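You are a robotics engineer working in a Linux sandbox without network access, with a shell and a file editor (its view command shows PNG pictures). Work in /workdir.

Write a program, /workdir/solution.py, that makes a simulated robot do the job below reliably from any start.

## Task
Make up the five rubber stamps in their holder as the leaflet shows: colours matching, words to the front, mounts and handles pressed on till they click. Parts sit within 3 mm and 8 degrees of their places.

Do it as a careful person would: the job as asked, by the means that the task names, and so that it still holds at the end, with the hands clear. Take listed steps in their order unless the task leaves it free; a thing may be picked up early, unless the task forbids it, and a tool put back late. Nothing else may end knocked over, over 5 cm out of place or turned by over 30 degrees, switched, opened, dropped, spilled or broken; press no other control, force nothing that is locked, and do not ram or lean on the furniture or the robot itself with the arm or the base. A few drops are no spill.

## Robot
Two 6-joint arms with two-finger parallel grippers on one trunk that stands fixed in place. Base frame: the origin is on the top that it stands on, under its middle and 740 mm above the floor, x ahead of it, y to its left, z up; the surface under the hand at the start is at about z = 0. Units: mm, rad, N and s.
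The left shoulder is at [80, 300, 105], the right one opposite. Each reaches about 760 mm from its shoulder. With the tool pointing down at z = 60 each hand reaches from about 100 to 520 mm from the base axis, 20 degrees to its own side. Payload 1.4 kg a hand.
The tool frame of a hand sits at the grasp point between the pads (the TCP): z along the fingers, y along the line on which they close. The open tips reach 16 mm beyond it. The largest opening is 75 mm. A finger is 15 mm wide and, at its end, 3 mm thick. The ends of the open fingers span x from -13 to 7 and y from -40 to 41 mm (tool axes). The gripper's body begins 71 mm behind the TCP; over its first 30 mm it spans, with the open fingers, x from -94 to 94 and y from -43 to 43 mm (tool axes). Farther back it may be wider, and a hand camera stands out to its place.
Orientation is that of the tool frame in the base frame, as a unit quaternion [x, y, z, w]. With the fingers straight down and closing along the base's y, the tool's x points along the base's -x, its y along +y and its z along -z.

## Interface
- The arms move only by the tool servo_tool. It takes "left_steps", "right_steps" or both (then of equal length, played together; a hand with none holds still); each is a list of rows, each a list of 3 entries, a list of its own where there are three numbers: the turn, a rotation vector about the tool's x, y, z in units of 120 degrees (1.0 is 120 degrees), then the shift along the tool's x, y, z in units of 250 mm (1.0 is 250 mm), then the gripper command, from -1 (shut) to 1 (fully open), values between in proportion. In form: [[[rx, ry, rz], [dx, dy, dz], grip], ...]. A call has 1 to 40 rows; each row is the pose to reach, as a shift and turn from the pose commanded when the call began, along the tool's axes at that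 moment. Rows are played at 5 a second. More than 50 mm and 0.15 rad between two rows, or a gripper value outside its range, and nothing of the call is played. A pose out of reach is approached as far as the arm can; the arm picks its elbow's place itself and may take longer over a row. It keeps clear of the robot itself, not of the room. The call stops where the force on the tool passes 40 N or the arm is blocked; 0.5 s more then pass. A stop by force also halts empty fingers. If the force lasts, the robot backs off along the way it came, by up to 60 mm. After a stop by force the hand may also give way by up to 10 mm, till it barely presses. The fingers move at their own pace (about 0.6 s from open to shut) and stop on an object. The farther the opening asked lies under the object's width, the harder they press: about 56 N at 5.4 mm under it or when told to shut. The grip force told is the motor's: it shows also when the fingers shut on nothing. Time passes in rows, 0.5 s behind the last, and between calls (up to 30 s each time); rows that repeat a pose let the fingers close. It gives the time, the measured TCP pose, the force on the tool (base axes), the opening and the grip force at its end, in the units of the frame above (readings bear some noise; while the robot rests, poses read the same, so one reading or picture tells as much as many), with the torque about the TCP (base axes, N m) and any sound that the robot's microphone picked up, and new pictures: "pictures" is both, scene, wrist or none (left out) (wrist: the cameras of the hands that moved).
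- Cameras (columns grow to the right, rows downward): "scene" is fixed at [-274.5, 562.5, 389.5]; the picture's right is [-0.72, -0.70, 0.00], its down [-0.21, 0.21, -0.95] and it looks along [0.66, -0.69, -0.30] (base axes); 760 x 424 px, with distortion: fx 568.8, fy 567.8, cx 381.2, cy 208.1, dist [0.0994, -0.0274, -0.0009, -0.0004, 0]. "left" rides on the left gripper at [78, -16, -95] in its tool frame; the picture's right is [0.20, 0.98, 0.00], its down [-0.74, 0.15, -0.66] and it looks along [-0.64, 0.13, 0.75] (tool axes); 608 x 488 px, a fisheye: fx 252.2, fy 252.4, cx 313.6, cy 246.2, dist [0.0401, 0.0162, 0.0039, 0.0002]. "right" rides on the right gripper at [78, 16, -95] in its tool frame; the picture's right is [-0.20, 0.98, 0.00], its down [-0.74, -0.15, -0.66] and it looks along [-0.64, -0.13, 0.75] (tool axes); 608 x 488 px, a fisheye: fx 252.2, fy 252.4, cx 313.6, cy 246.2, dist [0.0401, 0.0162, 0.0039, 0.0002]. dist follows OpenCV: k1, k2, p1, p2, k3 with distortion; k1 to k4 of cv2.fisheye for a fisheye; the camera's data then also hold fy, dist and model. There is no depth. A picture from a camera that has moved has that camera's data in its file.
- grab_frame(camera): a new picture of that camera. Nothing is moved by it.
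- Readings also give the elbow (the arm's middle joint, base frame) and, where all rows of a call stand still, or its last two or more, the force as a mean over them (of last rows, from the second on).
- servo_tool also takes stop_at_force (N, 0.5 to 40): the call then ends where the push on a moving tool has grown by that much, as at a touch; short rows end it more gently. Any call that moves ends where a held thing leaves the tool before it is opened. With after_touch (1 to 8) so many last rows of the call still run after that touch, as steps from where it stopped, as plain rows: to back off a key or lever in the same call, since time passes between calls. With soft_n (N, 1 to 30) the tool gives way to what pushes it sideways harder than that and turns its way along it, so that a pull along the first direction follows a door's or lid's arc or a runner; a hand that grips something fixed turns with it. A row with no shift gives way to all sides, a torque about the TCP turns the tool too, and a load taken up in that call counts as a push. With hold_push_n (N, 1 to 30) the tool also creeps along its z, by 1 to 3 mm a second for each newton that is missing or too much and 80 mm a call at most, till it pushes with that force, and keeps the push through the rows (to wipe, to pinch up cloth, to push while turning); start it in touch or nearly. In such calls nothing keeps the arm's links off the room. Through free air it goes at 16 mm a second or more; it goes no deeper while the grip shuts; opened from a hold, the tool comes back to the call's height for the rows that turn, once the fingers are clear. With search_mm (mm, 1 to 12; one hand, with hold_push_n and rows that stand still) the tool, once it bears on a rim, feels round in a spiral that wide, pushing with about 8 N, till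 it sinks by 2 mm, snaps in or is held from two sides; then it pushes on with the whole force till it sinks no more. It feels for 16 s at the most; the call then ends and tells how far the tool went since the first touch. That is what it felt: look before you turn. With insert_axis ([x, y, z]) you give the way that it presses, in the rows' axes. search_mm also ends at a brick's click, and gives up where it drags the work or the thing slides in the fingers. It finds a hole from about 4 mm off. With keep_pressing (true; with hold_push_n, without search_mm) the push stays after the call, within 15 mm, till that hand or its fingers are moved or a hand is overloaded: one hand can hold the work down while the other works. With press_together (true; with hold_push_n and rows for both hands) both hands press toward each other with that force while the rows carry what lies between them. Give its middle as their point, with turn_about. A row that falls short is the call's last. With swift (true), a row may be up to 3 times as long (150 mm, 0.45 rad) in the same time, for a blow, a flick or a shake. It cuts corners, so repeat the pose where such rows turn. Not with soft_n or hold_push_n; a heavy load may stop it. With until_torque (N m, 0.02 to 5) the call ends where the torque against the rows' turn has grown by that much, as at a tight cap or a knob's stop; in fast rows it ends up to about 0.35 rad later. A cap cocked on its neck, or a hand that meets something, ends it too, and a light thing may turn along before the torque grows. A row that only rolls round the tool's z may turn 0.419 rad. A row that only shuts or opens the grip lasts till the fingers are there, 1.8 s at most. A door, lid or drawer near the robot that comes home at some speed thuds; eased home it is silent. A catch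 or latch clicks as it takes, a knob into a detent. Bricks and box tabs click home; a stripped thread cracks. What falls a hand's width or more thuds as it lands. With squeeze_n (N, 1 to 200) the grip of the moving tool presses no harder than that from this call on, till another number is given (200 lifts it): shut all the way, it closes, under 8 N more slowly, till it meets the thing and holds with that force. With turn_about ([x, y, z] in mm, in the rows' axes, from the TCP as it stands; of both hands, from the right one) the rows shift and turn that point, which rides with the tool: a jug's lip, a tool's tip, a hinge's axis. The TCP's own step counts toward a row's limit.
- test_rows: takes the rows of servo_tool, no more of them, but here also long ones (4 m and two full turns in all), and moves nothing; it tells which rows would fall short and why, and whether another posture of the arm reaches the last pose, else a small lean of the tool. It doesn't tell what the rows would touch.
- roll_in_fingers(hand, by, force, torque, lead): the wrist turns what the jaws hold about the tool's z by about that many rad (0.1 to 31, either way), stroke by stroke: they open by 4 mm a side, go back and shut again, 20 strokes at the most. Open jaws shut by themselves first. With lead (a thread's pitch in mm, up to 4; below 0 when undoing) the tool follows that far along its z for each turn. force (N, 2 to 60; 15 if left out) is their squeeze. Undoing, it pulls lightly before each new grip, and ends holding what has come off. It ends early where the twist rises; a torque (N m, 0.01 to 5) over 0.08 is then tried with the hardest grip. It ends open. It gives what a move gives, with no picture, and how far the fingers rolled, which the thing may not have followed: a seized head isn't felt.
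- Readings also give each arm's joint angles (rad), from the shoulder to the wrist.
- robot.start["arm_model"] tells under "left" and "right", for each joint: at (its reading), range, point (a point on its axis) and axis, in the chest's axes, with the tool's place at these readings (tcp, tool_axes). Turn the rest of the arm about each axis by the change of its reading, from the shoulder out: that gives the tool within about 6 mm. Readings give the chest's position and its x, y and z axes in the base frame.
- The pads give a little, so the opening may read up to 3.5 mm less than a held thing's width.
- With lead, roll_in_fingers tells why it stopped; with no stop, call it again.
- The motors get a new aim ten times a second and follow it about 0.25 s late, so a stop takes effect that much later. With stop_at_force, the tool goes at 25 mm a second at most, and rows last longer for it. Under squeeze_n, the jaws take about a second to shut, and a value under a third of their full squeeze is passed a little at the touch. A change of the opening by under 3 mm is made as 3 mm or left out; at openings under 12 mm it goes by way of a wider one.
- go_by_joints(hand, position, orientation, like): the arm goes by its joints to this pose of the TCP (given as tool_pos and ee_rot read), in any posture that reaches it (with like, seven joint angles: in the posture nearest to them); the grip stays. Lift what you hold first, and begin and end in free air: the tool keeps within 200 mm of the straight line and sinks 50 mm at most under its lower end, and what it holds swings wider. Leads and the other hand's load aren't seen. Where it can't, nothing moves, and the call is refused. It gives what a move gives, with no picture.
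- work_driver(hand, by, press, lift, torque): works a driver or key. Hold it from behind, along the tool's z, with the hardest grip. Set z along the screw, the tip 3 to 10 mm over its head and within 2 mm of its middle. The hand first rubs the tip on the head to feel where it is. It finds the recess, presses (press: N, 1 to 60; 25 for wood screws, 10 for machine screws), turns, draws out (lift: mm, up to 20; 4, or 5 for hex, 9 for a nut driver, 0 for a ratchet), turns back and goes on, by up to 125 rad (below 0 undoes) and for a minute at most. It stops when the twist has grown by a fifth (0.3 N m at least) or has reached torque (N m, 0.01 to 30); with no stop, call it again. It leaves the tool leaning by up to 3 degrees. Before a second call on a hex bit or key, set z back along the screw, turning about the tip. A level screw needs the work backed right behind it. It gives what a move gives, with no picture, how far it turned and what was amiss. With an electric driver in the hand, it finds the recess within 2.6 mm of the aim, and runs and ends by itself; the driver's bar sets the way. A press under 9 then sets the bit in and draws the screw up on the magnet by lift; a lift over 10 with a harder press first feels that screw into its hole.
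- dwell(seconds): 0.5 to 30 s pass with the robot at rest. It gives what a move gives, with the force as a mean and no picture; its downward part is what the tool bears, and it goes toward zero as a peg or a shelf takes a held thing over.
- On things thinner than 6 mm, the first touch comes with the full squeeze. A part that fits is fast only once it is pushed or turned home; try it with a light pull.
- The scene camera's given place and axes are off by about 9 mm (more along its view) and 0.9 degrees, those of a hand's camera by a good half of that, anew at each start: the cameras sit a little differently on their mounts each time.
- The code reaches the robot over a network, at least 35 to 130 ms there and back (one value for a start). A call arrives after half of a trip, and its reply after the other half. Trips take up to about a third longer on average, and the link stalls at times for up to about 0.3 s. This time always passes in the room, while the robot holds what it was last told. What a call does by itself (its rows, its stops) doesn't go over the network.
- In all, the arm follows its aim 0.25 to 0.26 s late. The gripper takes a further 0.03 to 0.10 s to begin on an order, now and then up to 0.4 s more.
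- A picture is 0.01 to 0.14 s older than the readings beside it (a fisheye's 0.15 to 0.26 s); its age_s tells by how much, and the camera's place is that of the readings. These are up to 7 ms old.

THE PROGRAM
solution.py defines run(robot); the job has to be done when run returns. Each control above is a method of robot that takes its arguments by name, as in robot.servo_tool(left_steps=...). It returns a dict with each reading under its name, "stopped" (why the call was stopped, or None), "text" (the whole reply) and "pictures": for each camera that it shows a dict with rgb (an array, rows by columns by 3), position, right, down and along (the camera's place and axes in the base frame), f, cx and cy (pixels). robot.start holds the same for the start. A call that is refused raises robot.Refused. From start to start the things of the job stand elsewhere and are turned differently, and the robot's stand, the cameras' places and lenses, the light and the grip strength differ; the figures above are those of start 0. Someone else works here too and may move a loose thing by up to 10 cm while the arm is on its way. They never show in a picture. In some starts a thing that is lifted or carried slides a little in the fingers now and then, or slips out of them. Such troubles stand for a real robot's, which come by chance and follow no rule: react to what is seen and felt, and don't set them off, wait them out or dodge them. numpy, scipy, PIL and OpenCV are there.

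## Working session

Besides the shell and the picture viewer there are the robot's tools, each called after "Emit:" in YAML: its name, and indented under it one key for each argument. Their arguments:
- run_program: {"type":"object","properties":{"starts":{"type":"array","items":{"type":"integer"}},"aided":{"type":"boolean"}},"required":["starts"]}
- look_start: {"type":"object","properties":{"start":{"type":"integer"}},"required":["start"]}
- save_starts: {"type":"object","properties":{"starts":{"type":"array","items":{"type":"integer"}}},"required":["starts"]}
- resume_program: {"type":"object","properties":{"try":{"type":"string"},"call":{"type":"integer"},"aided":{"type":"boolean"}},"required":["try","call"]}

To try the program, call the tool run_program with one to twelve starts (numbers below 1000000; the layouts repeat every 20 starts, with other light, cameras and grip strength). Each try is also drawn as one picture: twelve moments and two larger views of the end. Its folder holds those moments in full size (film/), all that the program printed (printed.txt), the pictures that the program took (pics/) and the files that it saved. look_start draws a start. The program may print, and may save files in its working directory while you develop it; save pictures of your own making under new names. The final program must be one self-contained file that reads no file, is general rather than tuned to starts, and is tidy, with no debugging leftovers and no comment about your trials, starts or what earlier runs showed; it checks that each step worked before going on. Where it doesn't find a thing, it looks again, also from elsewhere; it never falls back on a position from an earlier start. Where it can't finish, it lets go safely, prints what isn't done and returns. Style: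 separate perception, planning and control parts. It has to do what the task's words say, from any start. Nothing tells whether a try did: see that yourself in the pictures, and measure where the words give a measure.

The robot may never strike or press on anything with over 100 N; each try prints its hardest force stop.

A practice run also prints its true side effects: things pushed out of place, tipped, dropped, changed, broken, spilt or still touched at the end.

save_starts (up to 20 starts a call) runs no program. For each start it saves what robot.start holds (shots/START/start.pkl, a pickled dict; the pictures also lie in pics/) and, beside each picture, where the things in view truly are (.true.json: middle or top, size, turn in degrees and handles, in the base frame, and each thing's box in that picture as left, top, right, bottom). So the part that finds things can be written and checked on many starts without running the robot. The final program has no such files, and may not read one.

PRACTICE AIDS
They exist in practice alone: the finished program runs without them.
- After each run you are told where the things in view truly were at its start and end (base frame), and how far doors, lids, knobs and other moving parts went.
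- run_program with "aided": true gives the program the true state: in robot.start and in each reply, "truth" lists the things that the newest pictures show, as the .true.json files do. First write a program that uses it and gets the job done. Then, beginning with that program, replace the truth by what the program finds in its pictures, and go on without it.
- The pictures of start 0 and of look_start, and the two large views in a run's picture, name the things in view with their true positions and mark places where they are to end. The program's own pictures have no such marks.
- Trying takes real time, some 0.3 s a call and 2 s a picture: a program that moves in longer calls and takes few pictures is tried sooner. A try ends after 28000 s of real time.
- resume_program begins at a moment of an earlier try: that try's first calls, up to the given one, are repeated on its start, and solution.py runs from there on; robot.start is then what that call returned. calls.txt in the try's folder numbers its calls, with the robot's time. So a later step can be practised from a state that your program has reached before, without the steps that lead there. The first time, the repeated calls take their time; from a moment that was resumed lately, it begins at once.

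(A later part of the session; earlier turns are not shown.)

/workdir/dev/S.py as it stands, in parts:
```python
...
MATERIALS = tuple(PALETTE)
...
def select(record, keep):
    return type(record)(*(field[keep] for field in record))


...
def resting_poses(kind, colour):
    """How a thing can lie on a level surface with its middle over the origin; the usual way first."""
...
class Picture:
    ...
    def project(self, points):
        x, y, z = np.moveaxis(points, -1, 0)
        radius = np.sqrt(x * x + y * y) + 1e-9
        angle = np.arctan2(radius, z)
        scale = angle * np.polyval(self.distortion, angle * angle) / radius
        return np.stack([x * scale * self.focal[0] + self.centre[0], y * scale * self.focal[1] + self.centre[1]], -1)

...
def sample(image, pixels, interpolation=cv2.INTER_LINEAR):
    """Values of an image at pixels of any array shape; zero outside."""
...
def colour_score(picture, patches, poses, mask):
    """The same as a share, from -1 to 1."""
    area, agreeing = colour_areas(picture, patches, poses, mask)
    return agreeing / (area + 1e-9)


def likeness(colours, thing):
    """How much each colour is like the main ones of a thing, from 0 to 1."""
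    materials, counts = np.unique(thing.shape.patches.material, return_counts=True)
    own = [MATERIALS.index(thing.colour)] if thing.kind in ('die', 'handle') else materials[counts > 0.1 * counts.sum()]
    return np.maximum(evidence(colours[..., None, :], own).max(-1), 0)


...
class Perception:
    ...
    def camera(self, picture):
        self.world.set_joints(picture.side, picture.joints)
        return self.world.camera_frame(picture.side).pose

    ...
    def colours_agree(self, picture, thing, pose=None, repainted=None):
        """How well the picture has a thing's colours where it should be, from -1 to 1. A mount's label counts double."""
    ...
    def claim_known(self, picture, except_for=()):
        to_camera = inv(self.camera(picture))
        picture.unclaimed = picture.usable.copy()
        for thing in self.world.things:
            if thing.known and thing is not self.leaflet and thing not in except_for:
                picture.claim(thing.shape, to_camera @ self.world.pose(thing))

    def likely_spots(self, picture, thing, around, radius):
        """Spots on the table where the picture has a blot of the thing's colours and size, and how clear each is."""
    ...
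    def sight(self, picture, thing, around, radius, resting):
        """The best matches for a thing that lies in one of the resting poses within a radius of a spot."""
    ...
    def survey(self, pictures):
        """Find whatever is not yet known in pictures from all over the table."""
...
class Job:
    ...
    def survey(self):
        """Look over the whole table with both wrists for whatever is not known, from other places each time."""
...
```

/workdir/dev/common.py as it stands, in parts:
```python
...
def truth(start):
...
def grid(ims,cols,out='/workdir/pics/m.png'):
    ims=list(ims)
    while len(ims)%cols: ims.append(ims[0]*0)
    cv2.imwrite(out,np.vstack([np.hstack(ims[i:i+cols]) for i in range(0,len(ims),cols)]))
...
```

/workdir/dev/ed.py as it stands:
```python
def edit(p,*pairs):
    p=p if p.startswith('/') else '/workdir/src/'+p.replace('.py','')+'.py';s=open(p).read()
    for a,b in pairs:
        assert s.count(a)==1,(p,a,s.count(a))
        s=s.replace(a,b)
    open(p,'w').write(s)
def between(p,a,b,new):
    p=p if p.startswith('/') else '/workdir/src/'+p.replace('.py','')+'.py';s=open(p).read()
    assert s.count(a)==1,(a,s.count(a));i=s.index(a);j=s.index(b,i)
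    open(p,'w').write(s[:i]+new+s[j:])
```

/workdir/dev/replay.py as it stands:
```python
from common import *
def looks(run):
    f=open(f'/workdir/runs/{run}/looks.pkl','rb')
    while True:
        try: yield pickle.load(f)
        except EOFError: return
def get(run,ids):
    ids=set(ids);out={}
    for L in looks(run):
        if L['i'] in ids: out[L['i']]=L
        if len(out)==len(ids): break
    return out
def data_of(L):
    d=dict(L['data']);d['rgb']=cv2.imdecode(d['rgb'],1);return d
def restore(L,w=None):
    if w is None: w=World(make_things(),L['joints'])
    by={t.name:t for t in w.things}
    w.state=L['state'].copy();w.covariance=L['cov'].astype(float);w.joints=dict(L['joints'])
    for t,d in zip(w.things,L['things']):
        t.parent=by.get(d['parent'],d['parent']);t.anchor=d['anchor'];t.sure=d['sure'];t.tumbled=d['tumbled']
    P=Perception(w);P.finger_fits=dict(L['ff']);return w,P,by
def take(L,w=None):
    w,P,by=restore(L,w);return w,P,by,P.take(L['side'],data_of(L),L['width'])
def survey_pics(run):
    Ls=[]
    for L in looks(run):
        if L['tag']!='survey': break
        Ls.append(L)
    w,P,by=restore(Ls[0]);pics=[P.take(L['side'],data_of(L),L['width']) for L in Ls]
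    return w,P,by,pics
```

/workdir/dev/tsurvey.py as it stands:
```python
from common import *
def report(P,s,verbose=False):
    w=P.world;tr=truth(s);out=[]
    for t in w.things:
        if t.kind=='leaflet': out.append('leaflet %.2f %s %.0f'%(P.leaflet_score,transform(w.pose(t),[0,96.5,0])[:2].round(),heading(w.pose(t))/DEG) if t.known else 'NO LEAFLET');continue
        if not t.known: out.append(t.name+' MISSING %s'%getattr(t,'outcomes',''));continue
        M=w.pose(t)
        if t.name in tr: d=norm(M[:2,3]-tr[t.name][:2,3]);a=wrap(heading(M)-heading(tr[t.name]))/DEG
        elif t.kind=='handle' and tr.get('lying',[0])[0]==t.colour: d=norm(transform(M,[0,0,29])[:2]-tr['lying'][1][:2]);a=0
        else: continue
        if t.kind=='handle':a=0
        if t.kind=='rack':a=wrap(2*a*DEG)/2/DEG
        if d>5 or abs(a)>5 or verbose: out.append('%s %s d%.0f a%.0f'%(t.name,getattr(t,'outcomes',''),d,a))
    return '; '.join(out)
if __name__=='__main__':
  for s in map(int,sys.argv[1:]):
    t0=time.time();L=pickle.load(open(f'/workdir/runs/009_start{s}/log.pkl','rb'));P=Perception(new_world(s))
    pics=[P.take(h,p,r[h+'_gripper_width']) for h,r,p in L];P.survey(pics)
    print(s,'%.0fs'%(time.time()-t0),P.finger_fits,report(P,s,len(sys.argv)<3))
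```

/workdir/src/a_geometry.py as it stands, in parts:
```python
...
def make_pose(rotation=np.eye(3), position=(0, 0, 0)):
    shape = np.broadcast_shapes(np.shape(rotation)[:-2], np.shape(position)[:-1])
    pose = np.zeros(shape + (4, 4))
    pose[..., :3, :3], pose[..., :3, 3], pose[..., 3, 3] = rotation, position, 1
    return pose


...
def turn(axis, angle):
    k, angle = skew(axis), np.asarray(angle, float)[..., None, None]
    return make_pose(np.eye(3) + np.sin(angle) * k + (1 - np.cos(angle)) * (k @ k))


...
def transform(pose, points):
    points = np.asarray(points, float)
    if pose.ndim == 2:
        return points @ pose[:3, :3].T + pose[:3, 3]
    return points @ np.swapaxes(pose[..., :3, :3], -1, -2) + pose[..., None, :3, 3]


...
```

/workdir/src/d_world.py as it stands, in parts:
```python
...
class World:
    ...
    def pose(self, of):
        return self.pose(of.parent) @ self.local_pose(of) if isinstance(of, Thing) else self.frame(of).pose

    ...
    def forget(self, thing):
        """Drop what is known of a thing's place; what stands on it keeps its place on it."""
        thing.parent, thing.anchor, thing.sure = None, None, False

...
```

```bash
cd /workdir && cat src/i_job.py
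```

```text
# ======================================================================================
# Control: the job
# ======================================================================================

KINDS = ('die', 'mount', 'handle')
# Views over the table: bearing, radius, height and lean of the tool.
SURVEY = {
    'left': [(5, 170, 195, 22), (-30, 170, 195, 22), (-65, 170, 195, 22), (-100, 170, 195, 22), (-135, 170, 195, 22),
             (-60, 190, 260, 38), (10, 190, 260, 38)],
    'right': [(-60, 220, 195, 22), (-28, 220, 195, 22), (4, 220, 195, 22), (36, 220, 195, 22), (68, 220, 195, 22),
              (0, 240, 260, 38)],
}
# How these views change from one look over the table to the next: in bearing, radius and height.
SURVEY_CHANGES = ((0, 0, 0), (-16, 70, 0), (11, 110, -20), (-26, -20, 30), (-6, 150, 0))
# For each round of tries at a seat: how far off the opening may be, and the number of tries.
SEARCH_ROUNDS = ((0.5, 4), (0.8, 6), (1.2, 9), (1.7, 14))
# How far a touch is aimed under the rim or the peg's tip, and how far under the seat a part is aimed at last.
TOUCH_DEPTH, SEATED_DEPTH = 6.5, 1.5
# A part has gone in when it ends this far under its highest touch, and within these limits of height over its seat.
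GONE_IN = {'die': (1.7, 1.5, 2.8), 'mount': (3.5, 3.3, 5.0), 'handle': (3.5, 7.3, 9.0)}


class Job:
    def __init__(self, robot):
        self.world = World(make_things(), {side: inverse(side, read_pose(robot.start, side)) for side in SIDES})
        self.perception, self.planner = Perception(self.world), Planner(self.world)
        self.arms = {side: Arm(robot, side, self.world) for side in SIDES}
        self.holder, self.rack, self.parts = self.perception.holder, self.perception.rack, self.perception.parts
        self.done, self.clicked, self.presses = set(), set(), Counter()
        self.survey_changes = cycle(SURVEY_CHANGES)
        for side, arm in self.arms.items():
            self.perception.take(side, robot.start['pictures'][side], arm.width)

    # ---- getting about ----

    def refresh(self):
        """Return from older pictures to the arms as they stand now."""
        for side, arm in self.arms.items():
            self.world.set_joints(side, arm.joints)

    def swing(self, arm, joints):
        self.refresh()
        route = self.planner.route(arm.side, joints, arm.width) if joint_room(joints) > 0.01 else None
        if route is None:
            self.world.barred[arm.side].append(joints)
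            raise Setback('there is no clear path')
        for joints in route:
            arm.swing(joints)

    def park(self, arm):
        if np.abs(arm.joints - parked_joints(arm.side)).max() > 0.1:
            self.swing(arm, parked_joints(arm.side))

    def travel(self, arm, pose):
        self.park(self.arms[other_side(arm.side)])
        self.swing(arm, self.world.joints_for(arm.side, pose))

    def draw_in(self):
        """Before anything is known of the table, bring both hands in towards their bases."""
        for side, arm in self.arms.items():
            with suppress(Setback):
                arm.swing(inverse(side, polar_pose(side, arm.joints[0] / DEG, PARKED[side][1] + 20, max(arm.reading[2, 3], 140), 20)))

    # ---- looking ----

    def look(self, arm):
        return self.perception.take(arm.side, arm.snapshot(), arm.width)

    def survey(self):
        """Look over the whole table with both wrists for whatever is not known, from other places each time."""
        pictures, (offset, outward, up) = [], next(self.survey_changes)
        for side, arm in self.arms.items():
            for bearing, radius, height, lean in SURVEY[side]:
                with suppress(Setback):
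                    self.park(self.arms[other_side(side)])
                    self.swing(arm, inverse(side, polar_pose(side, bearing + offset, radius + outward, height + up, lean)))
                    pictures.append(self.look(arm))
        self.perception.survey(pictures)
        self.refresh()

    def view(self, spot, leave_out, tried):
        """Take a close picture of a spot from a side not yet tried."""
        choice = self.planner.viewpoint(spot, leave_out, tried)
        if choice is None:
            raise Setback('there is no place to look from')
        arm = self.arms[choice[0]]
        self.travel(arm, choice[1])
        tried.append(self.world.camera_frame(arm.side).pose[:3, 3])
        return self.look(arm)

    def look_closely(self, thing):
        """Whether a thing is made out from near by, from one side or another."""
        tried, pictures = [], []
        for _ in range(4):
            with suppress(Setback):
                pictures.append(self.view(self.world.middle(thing), self.world.with_riders(thing), tried))
                if self.perception.confirm(thing, pictures):
                    return True
        return False

    def locate(self, thing):
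        """Make sure of where a loose thing lies; where it is not, the whole table is looked over anew."""
        for _ in range(3):
            if not thing.known:
                self.survey()
            if thing.known:
                spot = self.world.middle(thing)
                if self.look_closely(thing):
                    return
            thing.refuted = (*thing.refuted, spot) if thing.known else ()
            self.perception.doubt(thing)
        raise NotFound(f'the {thing.name} is not to be found')

    # ---- taking and setting down ----

    def pick(self, part):
        """Take a part; returns the transfer that it is held for."""
        for _ in range(4):
            if not part.sure:
                self.locate(part)
            transfer, planned_for = self.planner.transfer(part), self.world.pose(part)
            if transfer is None:
                part.sure = False
                raise Setback('no hand can take it')
            arm = self.arms[transfer.side]
            self.travel(arm, approach(planned_for @ transfer.hold, PICK_RISE)[0])
            self.world.unsettle(part, NUDGE * (part.parent is None))
            if self.perception.confirm(part, [self.look(arm)]):
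                change = to_twist(inv(planned_for) @ self.world.pose(part))
                if norm(change[:3]) < 8 and norm(change[3:]) < 8 * DEG:
                    self.grip(arm, part, transfer.hold, transfer.width)
                    self.lift(arm, PICK_RISE)
                    return transfer
        raise Setback('it is not where it was seen')

    def grip(self, arm, part, hold, width):
        """From hovering over a part, go down round it and shut the fingers."""
        def tool():
            return self.world.pose(part) @ hold

        arm.opening = min(width + PICK_GAP, MAX_OPENING)
        arm.glide(moved(tool(), Z * (PICK_RISE + 4)))
        arm.descend(tool(), PICK_RISE + 2, PICK_RISE - 2)
        if self.perception.follow_all(self.look(arm), [part])[part] < 0:
            part.sure = False
            raise Setback('it has moved')
        if arm.come_down_to(tool(), PICK_RISE) > 2.2:
            part.sure = False
            raise Setback('the fingers did not get round it')
        arm.set_opening(0)
        if not -4 < arm.width - width < 2:
            part.sure = False
            raise Setback('the fingers did not close on it as they should')
        self.world.hand_over(part, arm.side)
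        self.world.unsettle(part, GRIP_PLAY)
        self.perception.centre_in_hand(part, hold)
        arm.least_width = arm.width - 6

    def lift(self, arm, rise):
        hover, above, _ = approach(arm.pose(), rise)
        arm.glide(above, 4)
        arm.glide(hover)

    def let_go(self, arm, part, onto, pose, rise):
        """Open the fingers on a part that rests in a pose, and draw them clear."""
        arm.least_width = None
        self.world.put(part, onto, pose, spread((4, 4, 0.1), (0.1, 0.1, 3)) if onto is None else spread(0.7, 1.5))
        arm.set_opening(arm.width + 1 + RELEASE_GAP)
        self.lift(arm, rise)
        arm.set_opening(MAX_OPENING)

    def check_hold(self, arm, part, onto, creep=CREEP):
        """See how a part sits in the fingers now, and where the thing under it is."""
        picture = self.look(arm)
        if self.perception.follow_held(picture, part, creep) < 0:
            raise Setback('it sits askew in the fingers')
        if not self.perception.is_holder_there(picture, part) and onto is not None:
            self.holder.sure = False
            raise Setback('the holder is not where it was')
        if onto is not None and self.perception.lettering(picture, part) < -1:
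            raise Setback('its word is at the back')
        if onto in self.done - self.clicked and self.perception.is_gone(picture, onto):
            self.done.remove(onto)
            self.lose(onto)
            raise Setback(f'the {onto.name} is not in its place')

    def set_down(self, arm, part, goal):
        """Put the part in the hand on the table."""
        def tool():
            return goal @ inv(self.world.local_pose(part))

        self.travel(arm, approach(tool(), PICK_RISE)[0])
        with suppress(Setback):
            self.check_hold(arm, part, None)
        arm.glide(moved(tool(), Z * PICK_RISE))
        arm.descend(tool(), 10, 6)
        arm.descend(tool(), 10, -SEATED_DEPTH, bearing_on=True)
        usual = resting_poses(part.kind, part.colour)[0]
        part.tumbled = abs(tilt(goal) - tilt(usual)) > 3 * DEG
        part.sure = not part.tumbled
        pose = self.world.pose(part)
        self.let_go(arm, part, None, pose if part.tumbled else settled(part, pose, [usual]), PICK_RISE)

    # ---- seating ----

    def seat(self, arm, part, onto, goal):
        """Lower the part in the hand into its pocket, onto its peg or into its hole, by light touches."""
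        depth, rim, (drop, lowest, highest) = SEAT_DEPTH[part.kind], 0, GONE_IN[part.kind]

        def tool(spot=(0, 0)):
            return self.world.pose(onto) @ goal @ shift(*spot) @ inv(self.world.local_pose(part))

        def touch(spot):
            arm.descend(tool(spot), depth + 3, depth - TOUCH_DEPTH, bearing_on=True)
            return (inv(goal) @ self.world.local_pose_in(part, onto))[:3, 3]

        def has_entered():
            arm.lower(depth - TOUCH_DEPTH + SEATED_DEPTH)
            return self.perception.has_entered(self.look(arm), part, onto, goal)

        self.travel(arm, approach(tool(), depth + 10)[0])
        self.check_hold(arm, part, onto)
        arm.glide(moved(tool(), Z * (depth + 10)))
        for number, (doubt, tries) in enumerate(SEARCH_ROUNDS):
            for _ in range(2):
                arm.descend(tool(), depth + 7, depth + 3)
            self.check_hold(arm, part, onto, CREEP * (50 if number else 1))
            search, drift = Search(doubt), np.zeros(2)
            if part.kind == 'die':
                rim = max(rim, touch((2.2, 2.2))[2])
            for count in range(tries):
                spot = search.best()
                reached = touch(spot - drift)
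                if reached[2] < np.clip(rim - drop, lowest, highest):
                    if part.kind == 'die' or has_entered():
                        return
                    break
                rim = max(rim, reached[2])
                search.rule_out(reached[:2])
                drift += (reached[:2] - spot) / (count + 2)
            self.unsettle_die(part)
        raise Setback('it does not go in')

    def unsettle_die(self, part):
        """Whatever bears on a die may shift it within its pocket."""
        if part.kind != 'die':
            self.world.unsettle(self.parts[COLOURS.index(part.colour)], POCKET_SHIFT)

    def check_seated(self, picture, part):
        """Look whether a part sits in its place, from elsewhere if this picture does not show it."""
        seat, tried = self.planner.seat_of(part)[1], []
        while not self.perception.is_seated(picture, part, seat):
            if len(tried) == 2:
                return False
            picture = self.view(self.world.middle(part), [part], tried)
        return True

    def press_again(self, part):
        """Take a seated part anew from above and press it."""
        onto, seat = self.planner.seat_of(part)
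        grasp = self.planner.in_place(part)
        if grasp is None:
            raise Setback('no hand can press it')
        arm = self.arms[grasp.side]
        self.travel(arm, approach(self.world.pose(part) @ grasp.hold, PICK_RISE)[0])
        self.perception.follow_all(self.look(arm), [self.holder])
        goal = seat @ turn(Z, heading(self.world.local_pose_in(part, onto)))
        arm.clicks = 0
        self.grip(arm, part, grasp.hold, grasp.width)
        self.finish_part(arm, part, onto, goal)

    def finish_part(self, arm, part, onto, goal):
        """Press a seated part home, let go of it and check it."""
        if part.kind != 'die':
            with suppress(Setback):
                arm.press(self.world.middle(part))
            self.presses[part] += 1
            self.unsettle_die(part)
            if arm.clicks:
                self.clicked.add(part)
                self.done.add(part)
        self.let_go(arm, part, onto, goal, SEAT_DEPTH[part.kind] + 10)
        if self.check_seated(self.look(arm), part):
            if part.kind == 'die' or self.presses[part] > 2:
                self.done.add(part)
        elif part not in self.clicked:
            self.lose(part)
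            raise Setback('it is not in its place')

    def advance(self, part):
        """Take the next step with a part."""
        for thing in (self.holder, part):
            if not thing.sure:
                self.locate(thing)
        if self.planner.is_at_seat(part):
            self.world.hand_over(part, self.planner.seat_of(part)[0])
            return self.done.add(part) if part.kind == 'die' else self.press_again(part)
        transfer = self.pick(part)
        arm = self.arms[transfer.side]
        if transfer.onto is None:
            self.planner.stagings[part] += 1
            return self.set_down(arm, part, transfer.goal)
        arm.clicks = 0
        self.seat(arm, part, transfer.onto, transfer.goal)
        self.finish_part(arm, part, transfer.onto, transfer.goal)

    # ---- when something goes wrong ----

    def lose(self, part):
        """A part is somewhere under its last known place; it may lie any way up."""
        pose = moved(self.world.pose(part), Z * min(45 - self.world.middle(part)[2], 0))
        self.world.put(part, None, pose, TUMBLE)
        part.sure, part.tumbled = False, True

    def recover(self, arm, part):
        """Leave a hand empty, open and clear of things."""
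        if part.parent == arm.side and arm.width > arm.least_width:
            with suppress(Setback):
                self.lift(arm, PICK_RISE)
            with suppress(Setback):
                if not self.holder.sure:
                    self.locate(self.holder)
            for _ in range(2):
                goal = self.planner.out_of_hand(part, arm.width) if part.parent == arm.side else None
                if goal is not None:
                    with suppress(Setback):
                        self.set_down(arm, part, goal)
            part.sure = False
        if part.parent == arm.side:
            self.lose(part)
        arm.least_width = None
        if arm.opening < MAX_OPENING:
            arm.set_opening(max(arm.opening, arm.width + RELEASE_GAP))
            with suppress(Setback):
                self.lift(arm, PICK_RISE)
            arm.set_opening(MAX_OPENING)

    # ---- the whole job ----

    def is_due(self, part):
        return part not in self.done and self.planner.seat_of(part)[0] in (self.holder, *self.done)

    def install(self, part):
        setbacks = 0
        for _ in range(12):
            if not self.is_due(part) or setbacks >= 4:
                return
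            try:
                self.advance(part)
            except (Setback, ValueError) as setback:
                print(f'{part.name}: {setback}')
                setbacks += 4 if isinstance(setback, NotFound) else 1
                for arm in self.arms.values():
                    with suppress(Setback, ValueError):
                        self.recover(arm, part)
                if setbacks == 3 and not (part.sure or part.tumbled):
                    self.perception.doubt(part)

    def inspect(self):
        """Look over the finished stamps; returns the parts that are not made fast and seen in their places."""
        missing, picture = [part for part in self.parts if part not in (self.done if part.kind == 'die' else self.clicked)], None
        for part in self.parts:
            if part.kind == 'handle' and part not in missing:
                with suppress(Setback):
                    picture = picture or self.view(self.world.middle(self.holder), self.world.with_riders(self.holder), [])
                    if self.check_seated(picture, part):
                        continue
                missing.append(part)
        return missing

    def run(self):
        self.draw_in()
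        self.survey()
        for kinds in (*zip(KINDS), KINDS):
            for part in 2 * self.parts:
                if part.kind in kinds:
                    self.install(part)
        missing = self.inspect()
        for arm in self.arms.values():
            with suppress(Setback):
                self.park(arm)
        print('Not done: ' + ', '.join(part.name for part in missing) if missing else 'All five stamps are made up.')


def run(robot):
    Job(robot).run()
```

```bash
cd /workdir && sed -n 272,296p src/f_perception.py; cat dev/zoom.py; cat dev/t54.py; cat dev/devrun.py; cat dev/build.py
```

```text
        if small:
            strength -= cv2.blur(blot, (25, 25))
        bare = cv2.blur(np.maximum(evidence(colours, 0), 0) * unclaimed, (21, 21))
        keep = (strength > 0.25) & (bare > 0.1) & (norm(spots[..., :2] - around[:2], axis=-1) < radius)
        keep &= (norm(spots - camera[:3, 3], axis=-1) < 700) & (spots[..., 0] > TABLE_REAR)
        if small:
            keep &= strength >= cv2.dilate(strength, np.ones((7, 7))) - 0.25
            keep &= np.min([norm(spots - base, axis=-1) for base in ARM_BASE.values()], axis=0) < 700
            keep &= norm(spots, axis=-1) > POST_RADIUS
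            keep[1::2] = keep[:, 1::2] = False
        spots, strength = spots[keep], strength[keep]
        if self.leaflet.known:
            stand = Boxes([(self.world.pose(self.leaflet) @ box, half) for box, half in self.leaflet.shape.boxes])
            strength = strength * ~stand.hide(camera[:3, 3], spots)
        order = np.argsort(-strength)[:120 if small else 400]
        order = order[strength[order] > 0]
        return spots[order] * (1, 1, 0), strength[order]

    def sight(self, picture, thing, around, radius, resting):
        """The best matches for a thing that lies in one of the resting poses within a radius of a spot."""
        spots, strength = self.likely_spots(picture, thing, around, radius)
        if not len(spots):
            return []
        headings = turn(Z, np.arange(0, 360, 20 if thing in self.parts else 6) * DEG)
        poses = (make_pose(position=spots)[:, None, None] @ headings[:, None] @ np.array(resting)).reshape(-1, 4, 4)
from replay import *
def zoom(pic,w,things,center,size=(150,110),k=5,fits=(),gamma=.7):
    """crop round a world point, with the model edges of things drawn as the world has them"""
    cam=inv(w.camera_frame(pic.side).pose);c=pic.project(transform(cam,center));x0,y0=int(c[0]-size[0]/2),int(c[1]-size[1]/2);x0=max(x0,0);y0=max(y0,0)
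    im=pic.rgb[y0:y0+size[1],x0:x0+size[0],::-1];im=np.clip((np.maximum(im,0)/np.percentile(im,98))**gamma*255,0,255).astype(np.uint8)
    im=cv2.resize(im,(size[0]*k,size[1]*k),interpolation=cv2.INTER_CUBIC);P=Perception(w)
    for t in things:
        e,px,*_=visible_edges(pic,t.shape,cam@w.pose(t),P.blockers(pic,t))
        for p in px: cv2.circle(im,tuple(np.int32(((p-(x0,y0)+.5)*k-.5)*16)),24,(255,0,255),-1,16,4)
    return im[::-1,::-1].copy()
def after(run,i):
    """picture i with the world as it was at the next look (same joints)"""
    Ls=get(run,(i,i+1));w,P,by,pic=take(Ls[i]);return Ls[i],w,P,by,pic
if __name__=='__main__':
    run=sys.argv[1];ims=[]
    for i,L in get(run,map(int,sys.argv[2:])).items():
        w,P,by,pic=take(L);t=by[L['part']];w.unsettle(t,CREEP);w.unsettle(by['holder'],NUDGE);P.follow_all(pic,[by['holder'],t])
        im=zoom(pic,w,[x for x in w.things if x.known],w.middle(t));cv2.putText(im,str(i),(5,15),0,.5,(0,0,0));ims.append(im)
    grid(ims,2)
from replay import *
from tsurvey import report
run=sys.argv[1];name=sys.argv[2];start=int(run.split('start')[1]);w,P,by,pics=survey_pics(run);tr=truth(start)
f0=P.find
def find(thing,pictures,*a,**k):
    if thing.name==name:
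        for p in pictures: P.claim_known(p,[thing])
        for p in pictures:
            for s in P.sight(p,thing,WORK_CENTRE,650,resting_poses(thing.kind,thing.colour)[:1]):
                print(pics.index(p),'%.2f'%s.score,s.pose[:2,3].round(),'%.0f'%(heading(s.pose)/DEG),np.array([P.colours_agree(q,thing,s.pose) for q in pictures]).round(1))
        print(tr.get(name),tr.get('lying'));f0(thing,pictures,*a,**k);print(thing.outcomes);sys.exit()
    return f0(thing,pictures,*a,**k)
P.find=find;P.survey(pics)
"""Runs S.Job with logging: log.txt (steps), looks.pkl (pictures + world before each), vNNN.jpg."""
from common import *
import traceback,inspect,resource
from tsurvey import report
CALLS=True;CAP=520
def run(robot):
    start=int(os.getcwd().split('start')[-1].split('_')[0]);f=open('log.txt','w');lk=open('looks.pkl','wb');T0=time.time();n=[0,0];last=[None]
    def log(*a): print(*a,file=f,flush=True)
    S.LOG=log
    class Spy:
        start=robot.start;Refused=robot.Refused
        def __getattr__(s,k):
            def call(**a):
                if time.process_time()>CAP: raise RuntimeError('cpu cap')
                r=getattr(robot,k)(**a);n[1]+=1;Spy.last=r
                extra=[l for l in r['text'].split('\n') if l and not l.startswith(('left_','right_','right joints','left joints','chest','time','head pan','picture','stops so far'))] if k!='grab_frame' else []
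                if extra or r.get('stopped'): log('   call',n[1],k,r.get('stopped'),[e[:110] for e in extra if e not in str(r.get('stopped'))])
                return r
            return call
    def flush():
        if last[0] is None: return
        i,p,tag=last[0];last[0]=None;fs={t:x for t,x in p.fits.items() if x}
        cv2.imwrite('v%03d.jpg'%i,draw(p,fs.values()),[1,80])
        if tag!='survey': log('  look',i,p.side[0],tag,' '.join('%s:%d/%d'%(''.join(w[0] for w in t.name.split()).upper() if not t.colour else t.kind[0]+t.colour[0],x.matched,x.seen) for t,x in fs.items()))
    class J(Job):
        def look(s,arm):
            flush();d=arm.snapshot();w=s.world;sv=w.save();nm=lambda p:p.name if isinstance(p,Thing) else p
            fr=inspect.stack()[1:4];tag=fr[0].function if fr[0].function not in('view','check_hold') else fr[0].function+'<'+fr[1].function
            pickle.dump(dict(i=n[0],call=n[1],tag=tag,side=arm.side,data={k:(cv2.imencode('.png',v)[1] if k=='rgb' else v) for k,v in d.items()},width=arm.width,state=sv[0],cov=sv[1].astype('f4'),joints=sv[2],ff=dict(s.perception.finger_fits),part=getattr(s,'cur',None),
                things=[dict(parent=nm(t.parent),anchor=t.anchor,sure=t.sure,tumbled=t.tumbled) for t in w.things]),lk);lk.flush()
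            p=s.perception.take(arm.side,d,arm.width);last[0]=(n[0],p,tag);n[0]+=1;return p
        def survey(s,*a):
            super().survey(*a);flush();log('survey',report(s.perception,start),[(h,(s.world.error((h,'joints'))/DEG).round(1).tolist()) for h in SIDES],s.perception.finger_fits)
        def advance(s,part):
            flush();s.cur=part.name;log('==',part.name,'call',n[1],'t %.0f real %.0f'%(Spy.last.get('time',0),time.time()-T0));s.ctx=None
            try: return super().advance(part)
            except Setback as e: flush();log('  !! SETBACK',part.name,e);raise
        def grip(s,arm,part,hold,width):
            flush();P=s.world.pose(part)@hold;log('  grip',arm.side,P[:3,3].round(),'lean %.0f'%np.degrees(np.arccos(-P[2,2])),'w',width,'hold',hold[:3,3].round(1),'room %.2f'%joint_room(s.world.joints_for(arm.side,P)))
            super().grip(arm,part,hold,width);flush();s.h=hold;log('  gripped',arm.width,'inhand',s.inh(part))
        def inh(s,part): return (to_twist(s.h@s.world.local_pose(part))/[1,1,1,DEG,DEG,DEG]).round(1)
        def rel(s):
            arm,part,onto,goal=s.ctx;return (to_twist(inv(s.world.pose(onto)@goal)@s.world.pose(part))/[1,1,1,DEG,DEG,DEG]).round(1)
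        def check_hold(s,arm,part,onto=None,*a):
            if onto is not None: s.drop(arm,part,'hover')
            b=s.rel() if s.ctx else ''
            try: super().check_hold(arm,part,onto,*a)
            finally: flush();log('    before',b,'after',s.rel() if s.ctx else '','inhand',s.inh(part),'w',arm.width)
        def seat(s,arm,part,onto,goal):
            s.drop(arm,part,'lift');s.drop(arm,part,'high');s.ctx=(arm,part,onto,goal);super().seat(arm,part,onto,goal);log('  seated',s.rel())
        def let_go(s,arm,part,onto,pose,rise):
            log('  let_go',onto and onto.name,s.world.pose(part)[:3,3].round(1),'clicks',arm.clicks);s.ctx=None;super().let_go(arm,part,onto,pose,rise)
        def drop(s,arm,part,mode):
            if INJ.get(part.name)!=mode: return
            del INJ[part.name];log('  INJECT',mode)
            if mode=='high': arm.glide(moved(arm.pose(),Z*50)@turn(Y,-0.5))
            arm.read(arm.robot.servo_tool(**{arm.side+'_steps':[[[0,0,0],[0,0,0],g] for g in (1,1,1,1,-1,-1,-1,-1,-1)]}))
        def locate(s,thing):
            super().locate(thing);flush();M=s.world.pose(thing);log('  located',thing.name,s.world.middle(thing).round(1),'tilt %.0f head %.0f'%(tilt(M)/DEG,heading(M)/DEG),thing.tumbled,getattr(thing,'outcomes',''))
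        def inspect(s):
            flush();log('== final inspect call',n[1],'t 0 real %.0f'%(time.time()-T0));return super().inspect()
        def check_seated(s,picture,part):
            r=super().check_seated(picture,part);flush();log('  check',r,(to_twist(inv(s.planner.seat_of(part)[1])@s.world.local_pose(part))/[1,1,1,DEG,DEG,DEG]).round(1));return r
    INJ=json.load(open('/workdir/dev/inject.json')).get(str(start),{})
    job=J(Spy());job.ctx=None
    he=job.perception.has_entered
    def he2(*a): r=he(*a);flush();log('    entered',r);return r
    job.perception.has_entered=he2
    for arm in job.arms.values():
        def wrap_(arm=arm,play=arm.play,cd=arm.come_down_to,rest=arm.rest):
            def c(pose,start):
                zs=[]
                def r(): z=arm.pose()[2,3]-pose[2,3];rest();zs.append('%.1f>%.1f'%(z,arm.pose()[2,3]-pose[2,3]))
                arm.rest=r
                try: return cd(pose,start)
                finally: arm.rest=rest;log('  down',*zs)
            arm.come_down_to=c
            def p(poses,bearing_on=False):
                r=play(poses,bearing_on)
                if CALLS and bearing_on and job.ctx and job.ctx[1].parent==arm.side: log('     ',n[1],job.rel(),'F',arm.force,'STOP' if r else '')
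                return r
            arm.play=p
        wrap_()
    try: job.run()
    except BaseException: log(traceback.format_exc());raise
    finally: flush();log('END cpu %.0f rss %d'%(time.process_time(),resource.getrusage(0).ru_maxrss//1000),'real %.0f calls %d looks %d'%(time.time()-T0,n[1],n[0]));print('real %.0f calls %d looks %d'%(time.time()-T0,n[1],n[0]))
import glob,re,sys
HEAD='''
TAGS=[]
def TAG(t):
    if t not in TAGS: TAGS.append(t)
    return TAGS.index(t)
'''
def source():
    fs=sorted(glob.glob('/workdir/src/[a-z]_*.py'));s=[open(f).read() for f in fs]
    return s[0]+(HEAD if 'TAG(' in ''.join(s) else '')+''.join(s[1:])
open('/workdir/dev/S.py','w').write(source())
```

```bash
cd /workdir && cat src/b_shapes.py | sed -n 1,120p
```

```text
# ======================================================================================
# Models of the things
# ======================================================================================

COLOURS = ('blue', 'red', 'green', 'yellow', 'white')
FOOTPRINT = dict(zip(COLOURS, ((56, 26), (50, 32), (44, 26), (40, 36), (34, 30))))
POCKET_X = dict(zip(COLOURS, (-126.8, -52.4, 16.0, 79.4, 137.8)))
POCKET_PLAY, POCKET_DEPTH = 0.7, 5.0
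HOLDER_SIZE = (335.0, 70.0, 21.0)
RACK_SIZE, RACK_PITCH = (300.0, 50.0, 16.0), 62.0
DIE_HEIGHT, DIE_PEG = 10.0, 6.0
MOUNT_HEIGHT = 18.0
HANDLE_PEG = 10.0
HANDLE_PROFILE = np.array([(0, 3.6), (9.99, 3.6), (10, 8), (14, 8), (18, 5.5), (30, 6.3), (42, 13.3), (51, 13.3),
                           (55, 11), (57.6, 6), (58, 0)])
KNOB_MIDDLE, KNOB_WIDTH = np.array([0, 0, 46.0]), 26.6
FINGER_OUTLINE = np.array([(-53.5, 2.4, -40), (-7.25, 0, 13.4), (6.3, 0, 15.4), (7.3, 2.6, 15.1),
                           (7.25, 7.5, -12.2), (7.25, 21.5, -46)])
LEAFLET_SIZE, LEAFLET_DEPTH = (420.0, 300.0), 193.0
LEAFLET_SHEET = turn(X, 62 * DEG)
# The dark bars of its print: both ends and the half thickness.
LEAFLET_BARS = ((-190, 199, -78, 185, 9), (-58, 197, 56, 181, 14), (76, 195, 192, 180, 16), (-196, 53, -78, 40, 10),
                (-58, 72, 56, 60, 12), (76, 65, 195, 65, 12), (-192, 285, 132, 285, 6), (74, 131, 194, 131, 6))

# Colours against the table's, as logarithms: a line in the plane of red / green and blue / green
# that runs from glaring to matt, the width of that line, and the range of brightness.
Material = namedtuple('Material', 'start end width brightness')
PALETTE = {
    'table': Material((0.0, 0.0), (0.01, -0.01), 0.028, (-0.6, 0.2)),
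    'blue': Material((-0.16, 0.40), (-0.62, 0.86), 0.08, (-1.5, 0.3)),
    'red': Material((0.28, 0.08), (1.35, 0.0), 0.10, (-1.9, 0.3)),
    'green': Material((-0.22, -0.08), (-1.05, -0.40), 0.08, (-1.5, 0.3)),
    'yellow': Material((0.06, -0.36), (0.16, -1.50), 0.055, (-1.0, 0.4)),
    'white': Material((-0.04, 0.07), (-0.12, 0.22), 0.028, (-0.15, 0.8)),
    'wood': Material((0.085, -0.11), (0.17, -0.27), 0.032, (-0.7, 0.15)),
    'brown': Material((0.07, -0.03), (0.21, -0.24), 0.042, (-1.4, -0.3)),
    'slate': Material((-0.055, 0.10), (-0.135, 0.26), 0.028, (-0.5, 0.4)),
    'pocket': Material((-0.055, 0.10), (-0.135, 0.26), 0.028, (-0.9, -0.15)),
    'dark': Material((-0.06, 0.12), (0.10, 0.0), 0.07, (-2.5, -0.7)),
}
MATERIALS = tuple(PALETTE)

Edges = namedtuple('Edges', 'point along inward line')
Patches = namedtuple('Patches', 'point area material')


class Shape:
    """A rigid thing: edges of its plain faces, coloured patches of its surface, and boxes round it."""

    def __init__(self, spacing):
        self.spacing = spacing
        self.edges, self.patches, self.boxes = [], [], []
        self.tags = {}

    def add_box(self, size, centre):
        self.boxes.append((shift(*centre), np.array(size) / 2))

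    def add_edge(self, start, end, normal, inward, twin=(0, 0, 0), tag=''):
        """A border of a face whose colour is plain from there as far as `inward` reaches.

        `twin` is the normal of a face of the same colour beyond it: the border shows only while little of that is in sight.
        """
        start, end = np.array(start, float), np.array(end, float)
        start, end = start + unit(end - start) * 0.8, end - unit(end - start) * 0.8
        count = max(1, round(norm(end - start) / self.spacing))
        along = (end - start) / count / 2
        line = len(self.edges)
        self.edges += [np.r_[start + (2 * i + 1) * along, along, inward, normal, twin, line] for i in range(count)]
        self.tags[line] = tag

    def add_circle(self, centre, radius, normal, plain, tag=''):
        line = len(self.edges)
        self.tags[line] = tag
        for angle in np.arange(0, 360, 30) * DEG:
            outward = np.array([np.cos(angle), np.sin(angle), 0])
            self.edges.append(np.r_[centre + radius * outward, np.cross(Z, outward) * radius / 5, plain * outward, normal, 0 * Z, line])

    def add_face(self, centre, right, up, material, plain=(0, 0, 0, 0), twins=(0, 0, 0, 0), tag=''):
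        """A rectangle seen from outside; `plain` and `twins` are for its left, right, lower and upper edge."""
        centre, right, up = (np.array(v, float) for v in (centre, right, up))
        normal = unit(np.cross(right, up))
        for k, (depth, twin, out, along) in enumerate(zip(plain, twins, (-right, right, -up, up), (up, up, right, right))):
            if depth:
                self.add_edge(centre + out - along, centre + out + along, normal, -unit(out) * depth, twin * unit(out), tag + ' ' + 'lrdu'[k])
        if material:
            counts = [max(1, round(1.6 * norm(v) / self.spacing)) for v in (right, up)]
            area = 4 * norm(right) * norm(up) / np.prod(counts)
            self.patches += [np.r_[centre + ((2 * i + 1) / counts[0] - 1) * right + ((2 * j + 1) / counts[1] - 1) * up,
                                   normal * area, MATERIALS.index(material)]
                             for i in range(counts[0]) for j in range(counts[1])]

    def add_walls(self, half_x, half_y, low, high, material, plain=(0, 0, 0, 0), twins=(0, 0, 0, 0), sides=(-Y, X, Y, -X), tag=''):
        half = np.array([half_x, half_y, 0])
        for out in sides:
            self.add_face(out * half + Z * (low + high) / 2, np.cross(Z, out) * half, Z * (high - low) / 2,
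                          material, plain, twins, tag + ('x' if out[0] else 'y'))

    def finish(self):
        self.edges, patches = np.reshape(self.edges, (-1, 16)), np.reshape(self.patches, (-1, 7))
        self.patches = Patches(patches[:, :3], patches[:, 3:6], patches[:, 6].astype(int))
        return self

    def outline(self, eye):
        """The edges of the faces that are turned to the eye."""
        point, along, inward, normal, twin, line = np.hsplit(self.edges, (3, 6, 9, 12, 15))
        sight = unit(eye - point)
        return select(Edges(point, along, inward, line[:, 0]), ((sight * normal).sum(1) > 0.12) & ((sight * twin).sum(1) < 0.33))

    def surface(self, eye):
        """The patches that are turned to the eye."""
        return select(self.patches, ((eye - self.patches.point) * self.patches.area).sum(1) > 0)


class HandleShape(Shape):
    """The turned handle, from the tip of its peg along z."""

    def __init__(self, colour):
        super().__init__(3.5)
        self.add_box((24, 24, 24), (0, 0, 46))
        self.add_box((14, 14, 24), (0, 0, 22))
```

```bash
cd /workdir/dev && export OMP_NUM_THREADS=1 && python build.py && timeout 500 python t54.py 023_start15 'blue mount' 2>&1 | tail -60
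```

```text
2 0.65 [ -97. -240.] 160 [ 0.   0.   0.6 -0.6 -0.8  0.   0.   0.   0.   0.   0.   0.   0. ]
2 0.66 [ -84. -209.] 154 [ 0.   0.   0.5 -0.6 -1.   0.1  0.   0.   0.   0.   0.   0.   0. ]
2 0.66 [ -61. -162.] 149 [ 0.   0.   0.4 -0.4 -1.   0.2  0.   0.   0.   0.   0.   0.   0. ]
3 0.41 [ -54. -255.] 173 [ 0.   0.  -0.7  0.6 -0.5 -1.   0.   0.   0.   0.   0.   0.   0. ]
3 0.42 [ -60. -278.] 173 [ 0.   0.  -0.8  0.6 -0.6 -1.   0.   0.   0.   0.   0.   0.   0. ]
3 0.82 [ -41. -206.] 164 [ 0.   0.  -0.5  0.5 -0.4 -0.9  0.   0.   0.   0.   0.   0.   0. ]
3 0.64 [ -29. -164.] 159 [ 0.   0.  -0.2  0.5 -0.2 -0.6  0.   0.   0.   0.   0.   0.   0. ]
4 0.68 [ -15. -224.] 170 [ 0.   0.  -1.  -0.3  0.4 -1.   0.   0.   0.   0.   0.   0.   0. ]
4 0.87 [  -4. -177.] 171 [ 0.   0.  -0.9 -0.   0.5 -1.   0.   0.   0.   0.   0.   0.   0. ]
4 0.44 [ -13. -264.] 179 [ 0.   0.  -1.  -0.5  0.7 -1.   0.   0.   0.   0.   0.   0.   0. ]
5 0.58 [-108. -220.] 157 [ 0.   0.   0.1 -1.  -0.6  0.6  0.   0.   0.   0.   0.   0.   0. ]
6 0.73 [455. -20.] -44 [-1.  -0.9 -0.5 -1.   0.  -1.   0.3  0.   0.  -0.7 -0.9 -0.8 -0.9]
6 0.80 [428.   6.] -45 [-1.  -1.  -0.9 -1.   0.  -1.   0.3  0.   0.  -0.8 -0.9 -0.8 -0.9]
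6 0.20 [462. -16.] 136 [-1.  -1.  -0.8 -1.   0.  -1.  -0.1  0.   0.  -0.8 -0.8 -0.8 -0.9]
6 0.20 [437.   8.] 136 [-1.  -1.  -1.  -1.   0.  -1.  -0.1  0.   0.  -0.8 -0.9 -0.9 -0.9]
7 0.46 [ 478. -392.] -1 [ 0.  -0.6 -0.6 -0.5  0.  -0.6  0.  -0.1 -0.1 -0.2 -0.2  0.  -0.2]
7 0.60 [ 470. -383.] -179 [ 0.  -0.7 -0.6 -0.6  0.  -0.7  0.   0.  -0.1 -0.2 -0.3  0.  -0.3]
8 0.69 [ 581. -309.] 88 [-0.1 -0.  -0.1 -0.   0.  -0.1  0.   0.   0.1  0.1  0.1  0.  -0.1]
8 0.75 [ 579. -302.] 87 [-0.1 -0.  -0.   0.1  0.   0.   0.   0.   0.1  0.   0.1 -0.  -0. ]
8 0.57 [ 591. -303.] 159 [-0.3  0.   0.   0.1  0.  -0.2  0.   0.   0.   0.  -0.   0.  -0.1]
9 0.64 [ 583. -299.] 82 [-0.1 -0.   0.   0.1  0.   0.1  0.   0.   0.1  0.1  0.1 -0.  -0. ]
9 0.65 [ 594. -298.] 20 [-0.1  0.  -0.1  0.   0.   0.   0.   0.   0.   0.   0.1  0.  -0. ]
9 0.63 [ 589. -304.] 155 [-0.3  0.   0.   0.1  0.  -0.1  0.   0.   0.   0.   0.1  0.  -0. ]
10 0.54 [ 584. -291.] 101 [-0.2  0.   0.1  0.2  0.   0.1  0.   0.   0.  -0.   0.  -0.2 -0. ]
10 0.69 [ 592. -300.] 14 [-0.1  0.  -0.1  0.1  0.   0.1  0.   0.  -0.1  0.   0.1  0.  -0.1]
10 0.40 [ 474. -392.] -22 [ 0.  -0.6 -0.6 -0.5  0.  -0.6  0.  -0.3 -0.3 -0.1 -0.   0.  -0.2]
10 0.66 [ 592. -304.] 149 [-0.2  0.   0.   0.1  0.  -0.1  0.   0.   0.1  0.   0.1  0.  -0.1]
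12 0.71 [ 584. -301.] 87 [-0.1 -0.   0.1  0.1  0.   0.1  0.   0.   0.2  0.1  0.1 -0.   0. ]
12 0.44 [ 592. -298.] 18 [-0.1  0.  -0.1  0.1  0.   0.1  0.   0.  -0.   0.   0.1  0.  -0. ]
12 0.49 [ 589. -302.] 137 [-0.3  0.   0.1  0.2  0.  -0.   0.   0.   0.  -0.   0.   0.  -0.1]
[[   0.95    0.33    0.    621.  ]
 [  -0.33    0.95    0.   -168.  ]
 [   0.      0.      1.      0.  ]
 [   0.      0.      0.      1.  ]] None
[-86, -52, 55, -42]
```

```bash
cd /workdir/dev && export OMP_NUM_THREADS=1 && cat > t67.py <<'E'
from zoom import *
w,P,by,pics=survey_pics('023_start15');P.survey(pics);t=by['blue mount'];tr=truth(15);w.forget(t)
print({k:v[:2,3].round() for k,v in tr.items() if 'mount' in k or 'blue' in k})
for i in (8,9,10,12):
    p=pics[i];P.claim_known(p,[t]);sp,st=P.likely_spots(p,t,WORK_CENTRE,650);d=norm(sp-tr['blue mount'][:3,3],axis=1)
    headings = turn(Z, np.arange(0, 360, 20) * DEG)
    poses = (make_pose(position=sp)[:, None] @ headings).reshape(-1, 4, 4)
    patches = select(t.shape.patches, slice(None, None, 1 + len(t.shape.patches.point) // 80))
    sc=colour_score(p,patches,inv(P.camera(p))@poses,p.unclaimed).reshape(len(sp),-1).max(1)
    print(i,len(sp),'near',st[d<25].round(2),sc[d<25].round(2),d[d<25].round(),'max',st.max(),sp[st.argmax()],sc.max(),sp[sc.argmax()], 'true',colour_score(p,patches,(inv(P.camera(p))@tr['blue mount'])[None],p.unclaimed),P.colours_agree(p,t,tr['blue mount']))
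    print([(round(s.score,2),s.pose[:2,3].round()) for s in P.sight(p,t,WORK_CENTRE,650,resting_poses(t.kind,t.colour)[:1])])
E
timeout 500 python t67.py 2>&1 | tail -60
```

```text
{'blue die': array([192., 194.]), 'blue mount': array([ 621., -168.]), 'blue handle': array([ 418., -123.]), 'red mount': array([ 690., -279.]), 'green mount': array([ 473., -380.]), 'yellow mount': array([ 590., -299.]), 'white mount': array([ 530., -437.])}
8 19 near [0.78 0.78 0.74 0.74 0.71 0.7  0.64 0.63 0.58 0.54 0.41 0.37 0.31] [-0.41 -0.34 -0.44 -0.18 -0.33 -0.51 -0.42 -0.08 -0.65 -0.28 -0.2  -0.31 -0.2 ] [16. 11. 17.  8. 18. 17. 24. 12. 22. 23. 17. 22. 16.] max 0.77865773 [ 622. -184.    0.] -0.07888007430519041 [ 630. -176.    0.] true [0.5] 0.6498481901712144
[]
9 8 near [0.82 0.82 0.74 0.67 0.67 0.67 0.63] [-0.41 -0.39 -0.25 -0.28 -0.52 -0.35 -0.46] [17. 11.  8. 18. 17. 16. 24.] max 0.82332265 [ 606. -176.    0.] 0.04553078036366024 [ 646. -160.    0.] true [0.25] 0.41151126177041447
[]
10 6 near [0.81 0.76 0.7  0.69 0.69 0.64] [-0.38 -0.37 -0.35 -0.47 -0.28 -0.55] [11. 17. 18. 16.  8. 17.] max 0.80928683 [ 614. -176.    0.] -0.2813317630317012 [ 622. -176.    0.] true [0.21] 0.35184438108448124
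[]
12 17 near [0.77 0.73 0.7  0.67 0.65 0.64 0.55 0.36 0.35 0.35 0.34 0.34 0.25] [-0.37 -0.36 -0.44 -0.35 -0.19 -0.59 -0.41 -0.05 -0.04 -0.15 -0.29 -0.14 -0.29] [17. 11. 16. 18.  8. 17. 24. 17. 11. 17. 22. 24. 16.] max 0.76822674 [ 606. -176.    0.] -0.0420844121619514 [ 614. -160.    0.] true [0.47] 0.5389803144092357
[]
```

```bash
cd /workdir/dev && export OMP_NUM_THREADS=1 && python - <<'E'
from ed import *
edit('e_vision',("""    own = [MATERIALS.index(thing.colour)] if thing.kind in ('die', 'handle') else materials[counts > 0.1 * counts.sum()]
""","""    own = [MATERIALS.index(thing.colour)] if thing.colour else []
    if thing.kind not in ('die', 'handle'):
        own += list(materials[counts > 0.1 * counts.sum()])
"""))
E
python build.py; timeout 500 python t67.py 2>&1 | tail -60; nproc; free -g; cat t53.py
```

```text
{'blue die': array([192., 194.]), 'blue mount': array([ 621., -168.]), 'blue handle': array([ 418., -123.]), 'red mount': array([ 690., -279.]), 'green mount': array([ 473., -380.]), 'yellow mount': array([ 590., -299.]), 'white mount': array([ 530., -437.])}
8 19 near [0.78 0.78 0.74 0.74 0.71 0.7  0.64 0.63 0.58 0.54 0.41 0.37 0.31] [-0.41 -0.34 -0.44 -0.18 -0.33 -0.51 -0.42 -0.08 -0.65 -0.28 -0.2  -0.31 -0.2 ] [16. 11. 17.  8. 18. 17. 24. 12. 22. 23. 17. 22. 16.] max 0.77865773 [ 622. -184.    0.] -0.07888007430519041 [ 630. -176.    0.] true [0.5] 0.6498481901712144
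[]
9 8 near [0.82 0.82 0.74 0.67 0.67 0.67 0.63] [-0.41 -0.39 -0.25 -0.28 -0.52 -0.35 -0.46] [17. 11.  8. 18. 17. 16. 24.] max 0.82332265 [ 606. -176.    0.] 0.04553078036366024 [ 646. -160.    0.] true [0.25] 0.41151126177041447
[]
10 6 near [0.81 0.76 0.7  0.69 0.69 0.64] [-0.38 -0.37 -0.35 -0.47 -0.28 -0.55] [11. 17. 18. 16.  8. 17.] max 0.80928683 [ 614. -176.    0.] -0.2813317630317012 [ 622. -176.    0.] true [0.21] 0.35184438108448124
[]
12 17 near [0.77 0.73 0.7  0.67 0.65 0.64 0.55 0.36 0.35 0.35 0.34 0.34 0.25] [-0.37 -0.36 -0.44 -0.35 -0.19 -0.59 -0.41 -0.05 -0.04 -0.15 -0.29 -0.14 -0.29] [17. 11. 16. 18.  8. 17. 24. 17. 11. 17. 22. 24. 16.] max 0.76822674 [ 606. -176.    0.] -0.0420844121619514 [ 614. -160.    0.] true [0.47] 0.5389803144092357
[]
1
               total        used        free      shared  buff/cache   available
Mem:               3           0           3           0           0           3
Swap:              0           0           0
from replay import *
from tsurvey import report
for run in sys.argv[1:]:
    t0=time.time();w,P,by,pics=survey_pics(run);P.survey(pics);print(run,'%.0fs'%(time.time()-t0),report(P,int(run.split('start')[1])),flush=True)
```

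```bash
cd /workdir/dev && export OMP_NUM_THREADS=1 && cat > t68.py <<'E'
from zoom import *
w,P,by,pics=survey_pics('023_start15');P.survey(pics);t=by['blue mount'];tr=truth(15);w.forget(t);ims=[]
for i in (8,9,10,12):
    p=pics[i];P.claim_known(p,[t]);camera=P.camera(p);print(camera[:3,3])
    off=np.arange(-80,80,1.0);spots=np.dstack(np.meshgrid(621+off,-168+off,12.0));px=p.project(transform(inv(camera),spots))
    rgb=sample(p.rgb,px);bl=likeness(sample(p.colour,px),t);un=sample(p.unclaimed,px)
    for im in (rgb[...,::-1],np.dstack([bl]*3)*255,np.dstack([un]*3)*255):
        im=cv2.resize(np.clip(im,0,255).astype('u1'),None,fx=2,fy=2);cv2.circle(im,(160,160),3,(0,0,255),-1);ims.append(im)
grid(ims,3)
E
timeout 500 python t68.py 2>&1 | tail -60; grep -n "def grid" -A8 *.py | head -20
```

```text
[ 159.88 -341.62  262.5 ]
[ 164.12 -279.41  262.9 ]
[ 131.99 -219.43  263.26]
[ 168.93 -284.16  294.67]
common.py:31:def grid(ims,cols,out='/workdir/pics/m.png'):
common.py-32-    ims=list(ims)
common.py-33-    while len(ims)%cols: ims.append(ims[0]*0)
common.py-34-    cv2.imwrite(out,np.vstack([np.hstack(ims[i:i+cols]) for i in range(0,len(ims),cols)]))
common.py-35-def newthings():
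common.py-36-    t=[Thing('holder','',holder_shape()),Thing('rack','',rack_shape())]
common.py-37-    for c in COLOURS: t+=[Thing('die',c,die_shape(c)),Thing('mount',c,mount_shape(c)),Thing('handle',c,HandleShape(c))]
common.py-38-    return t
common.py-39-
```

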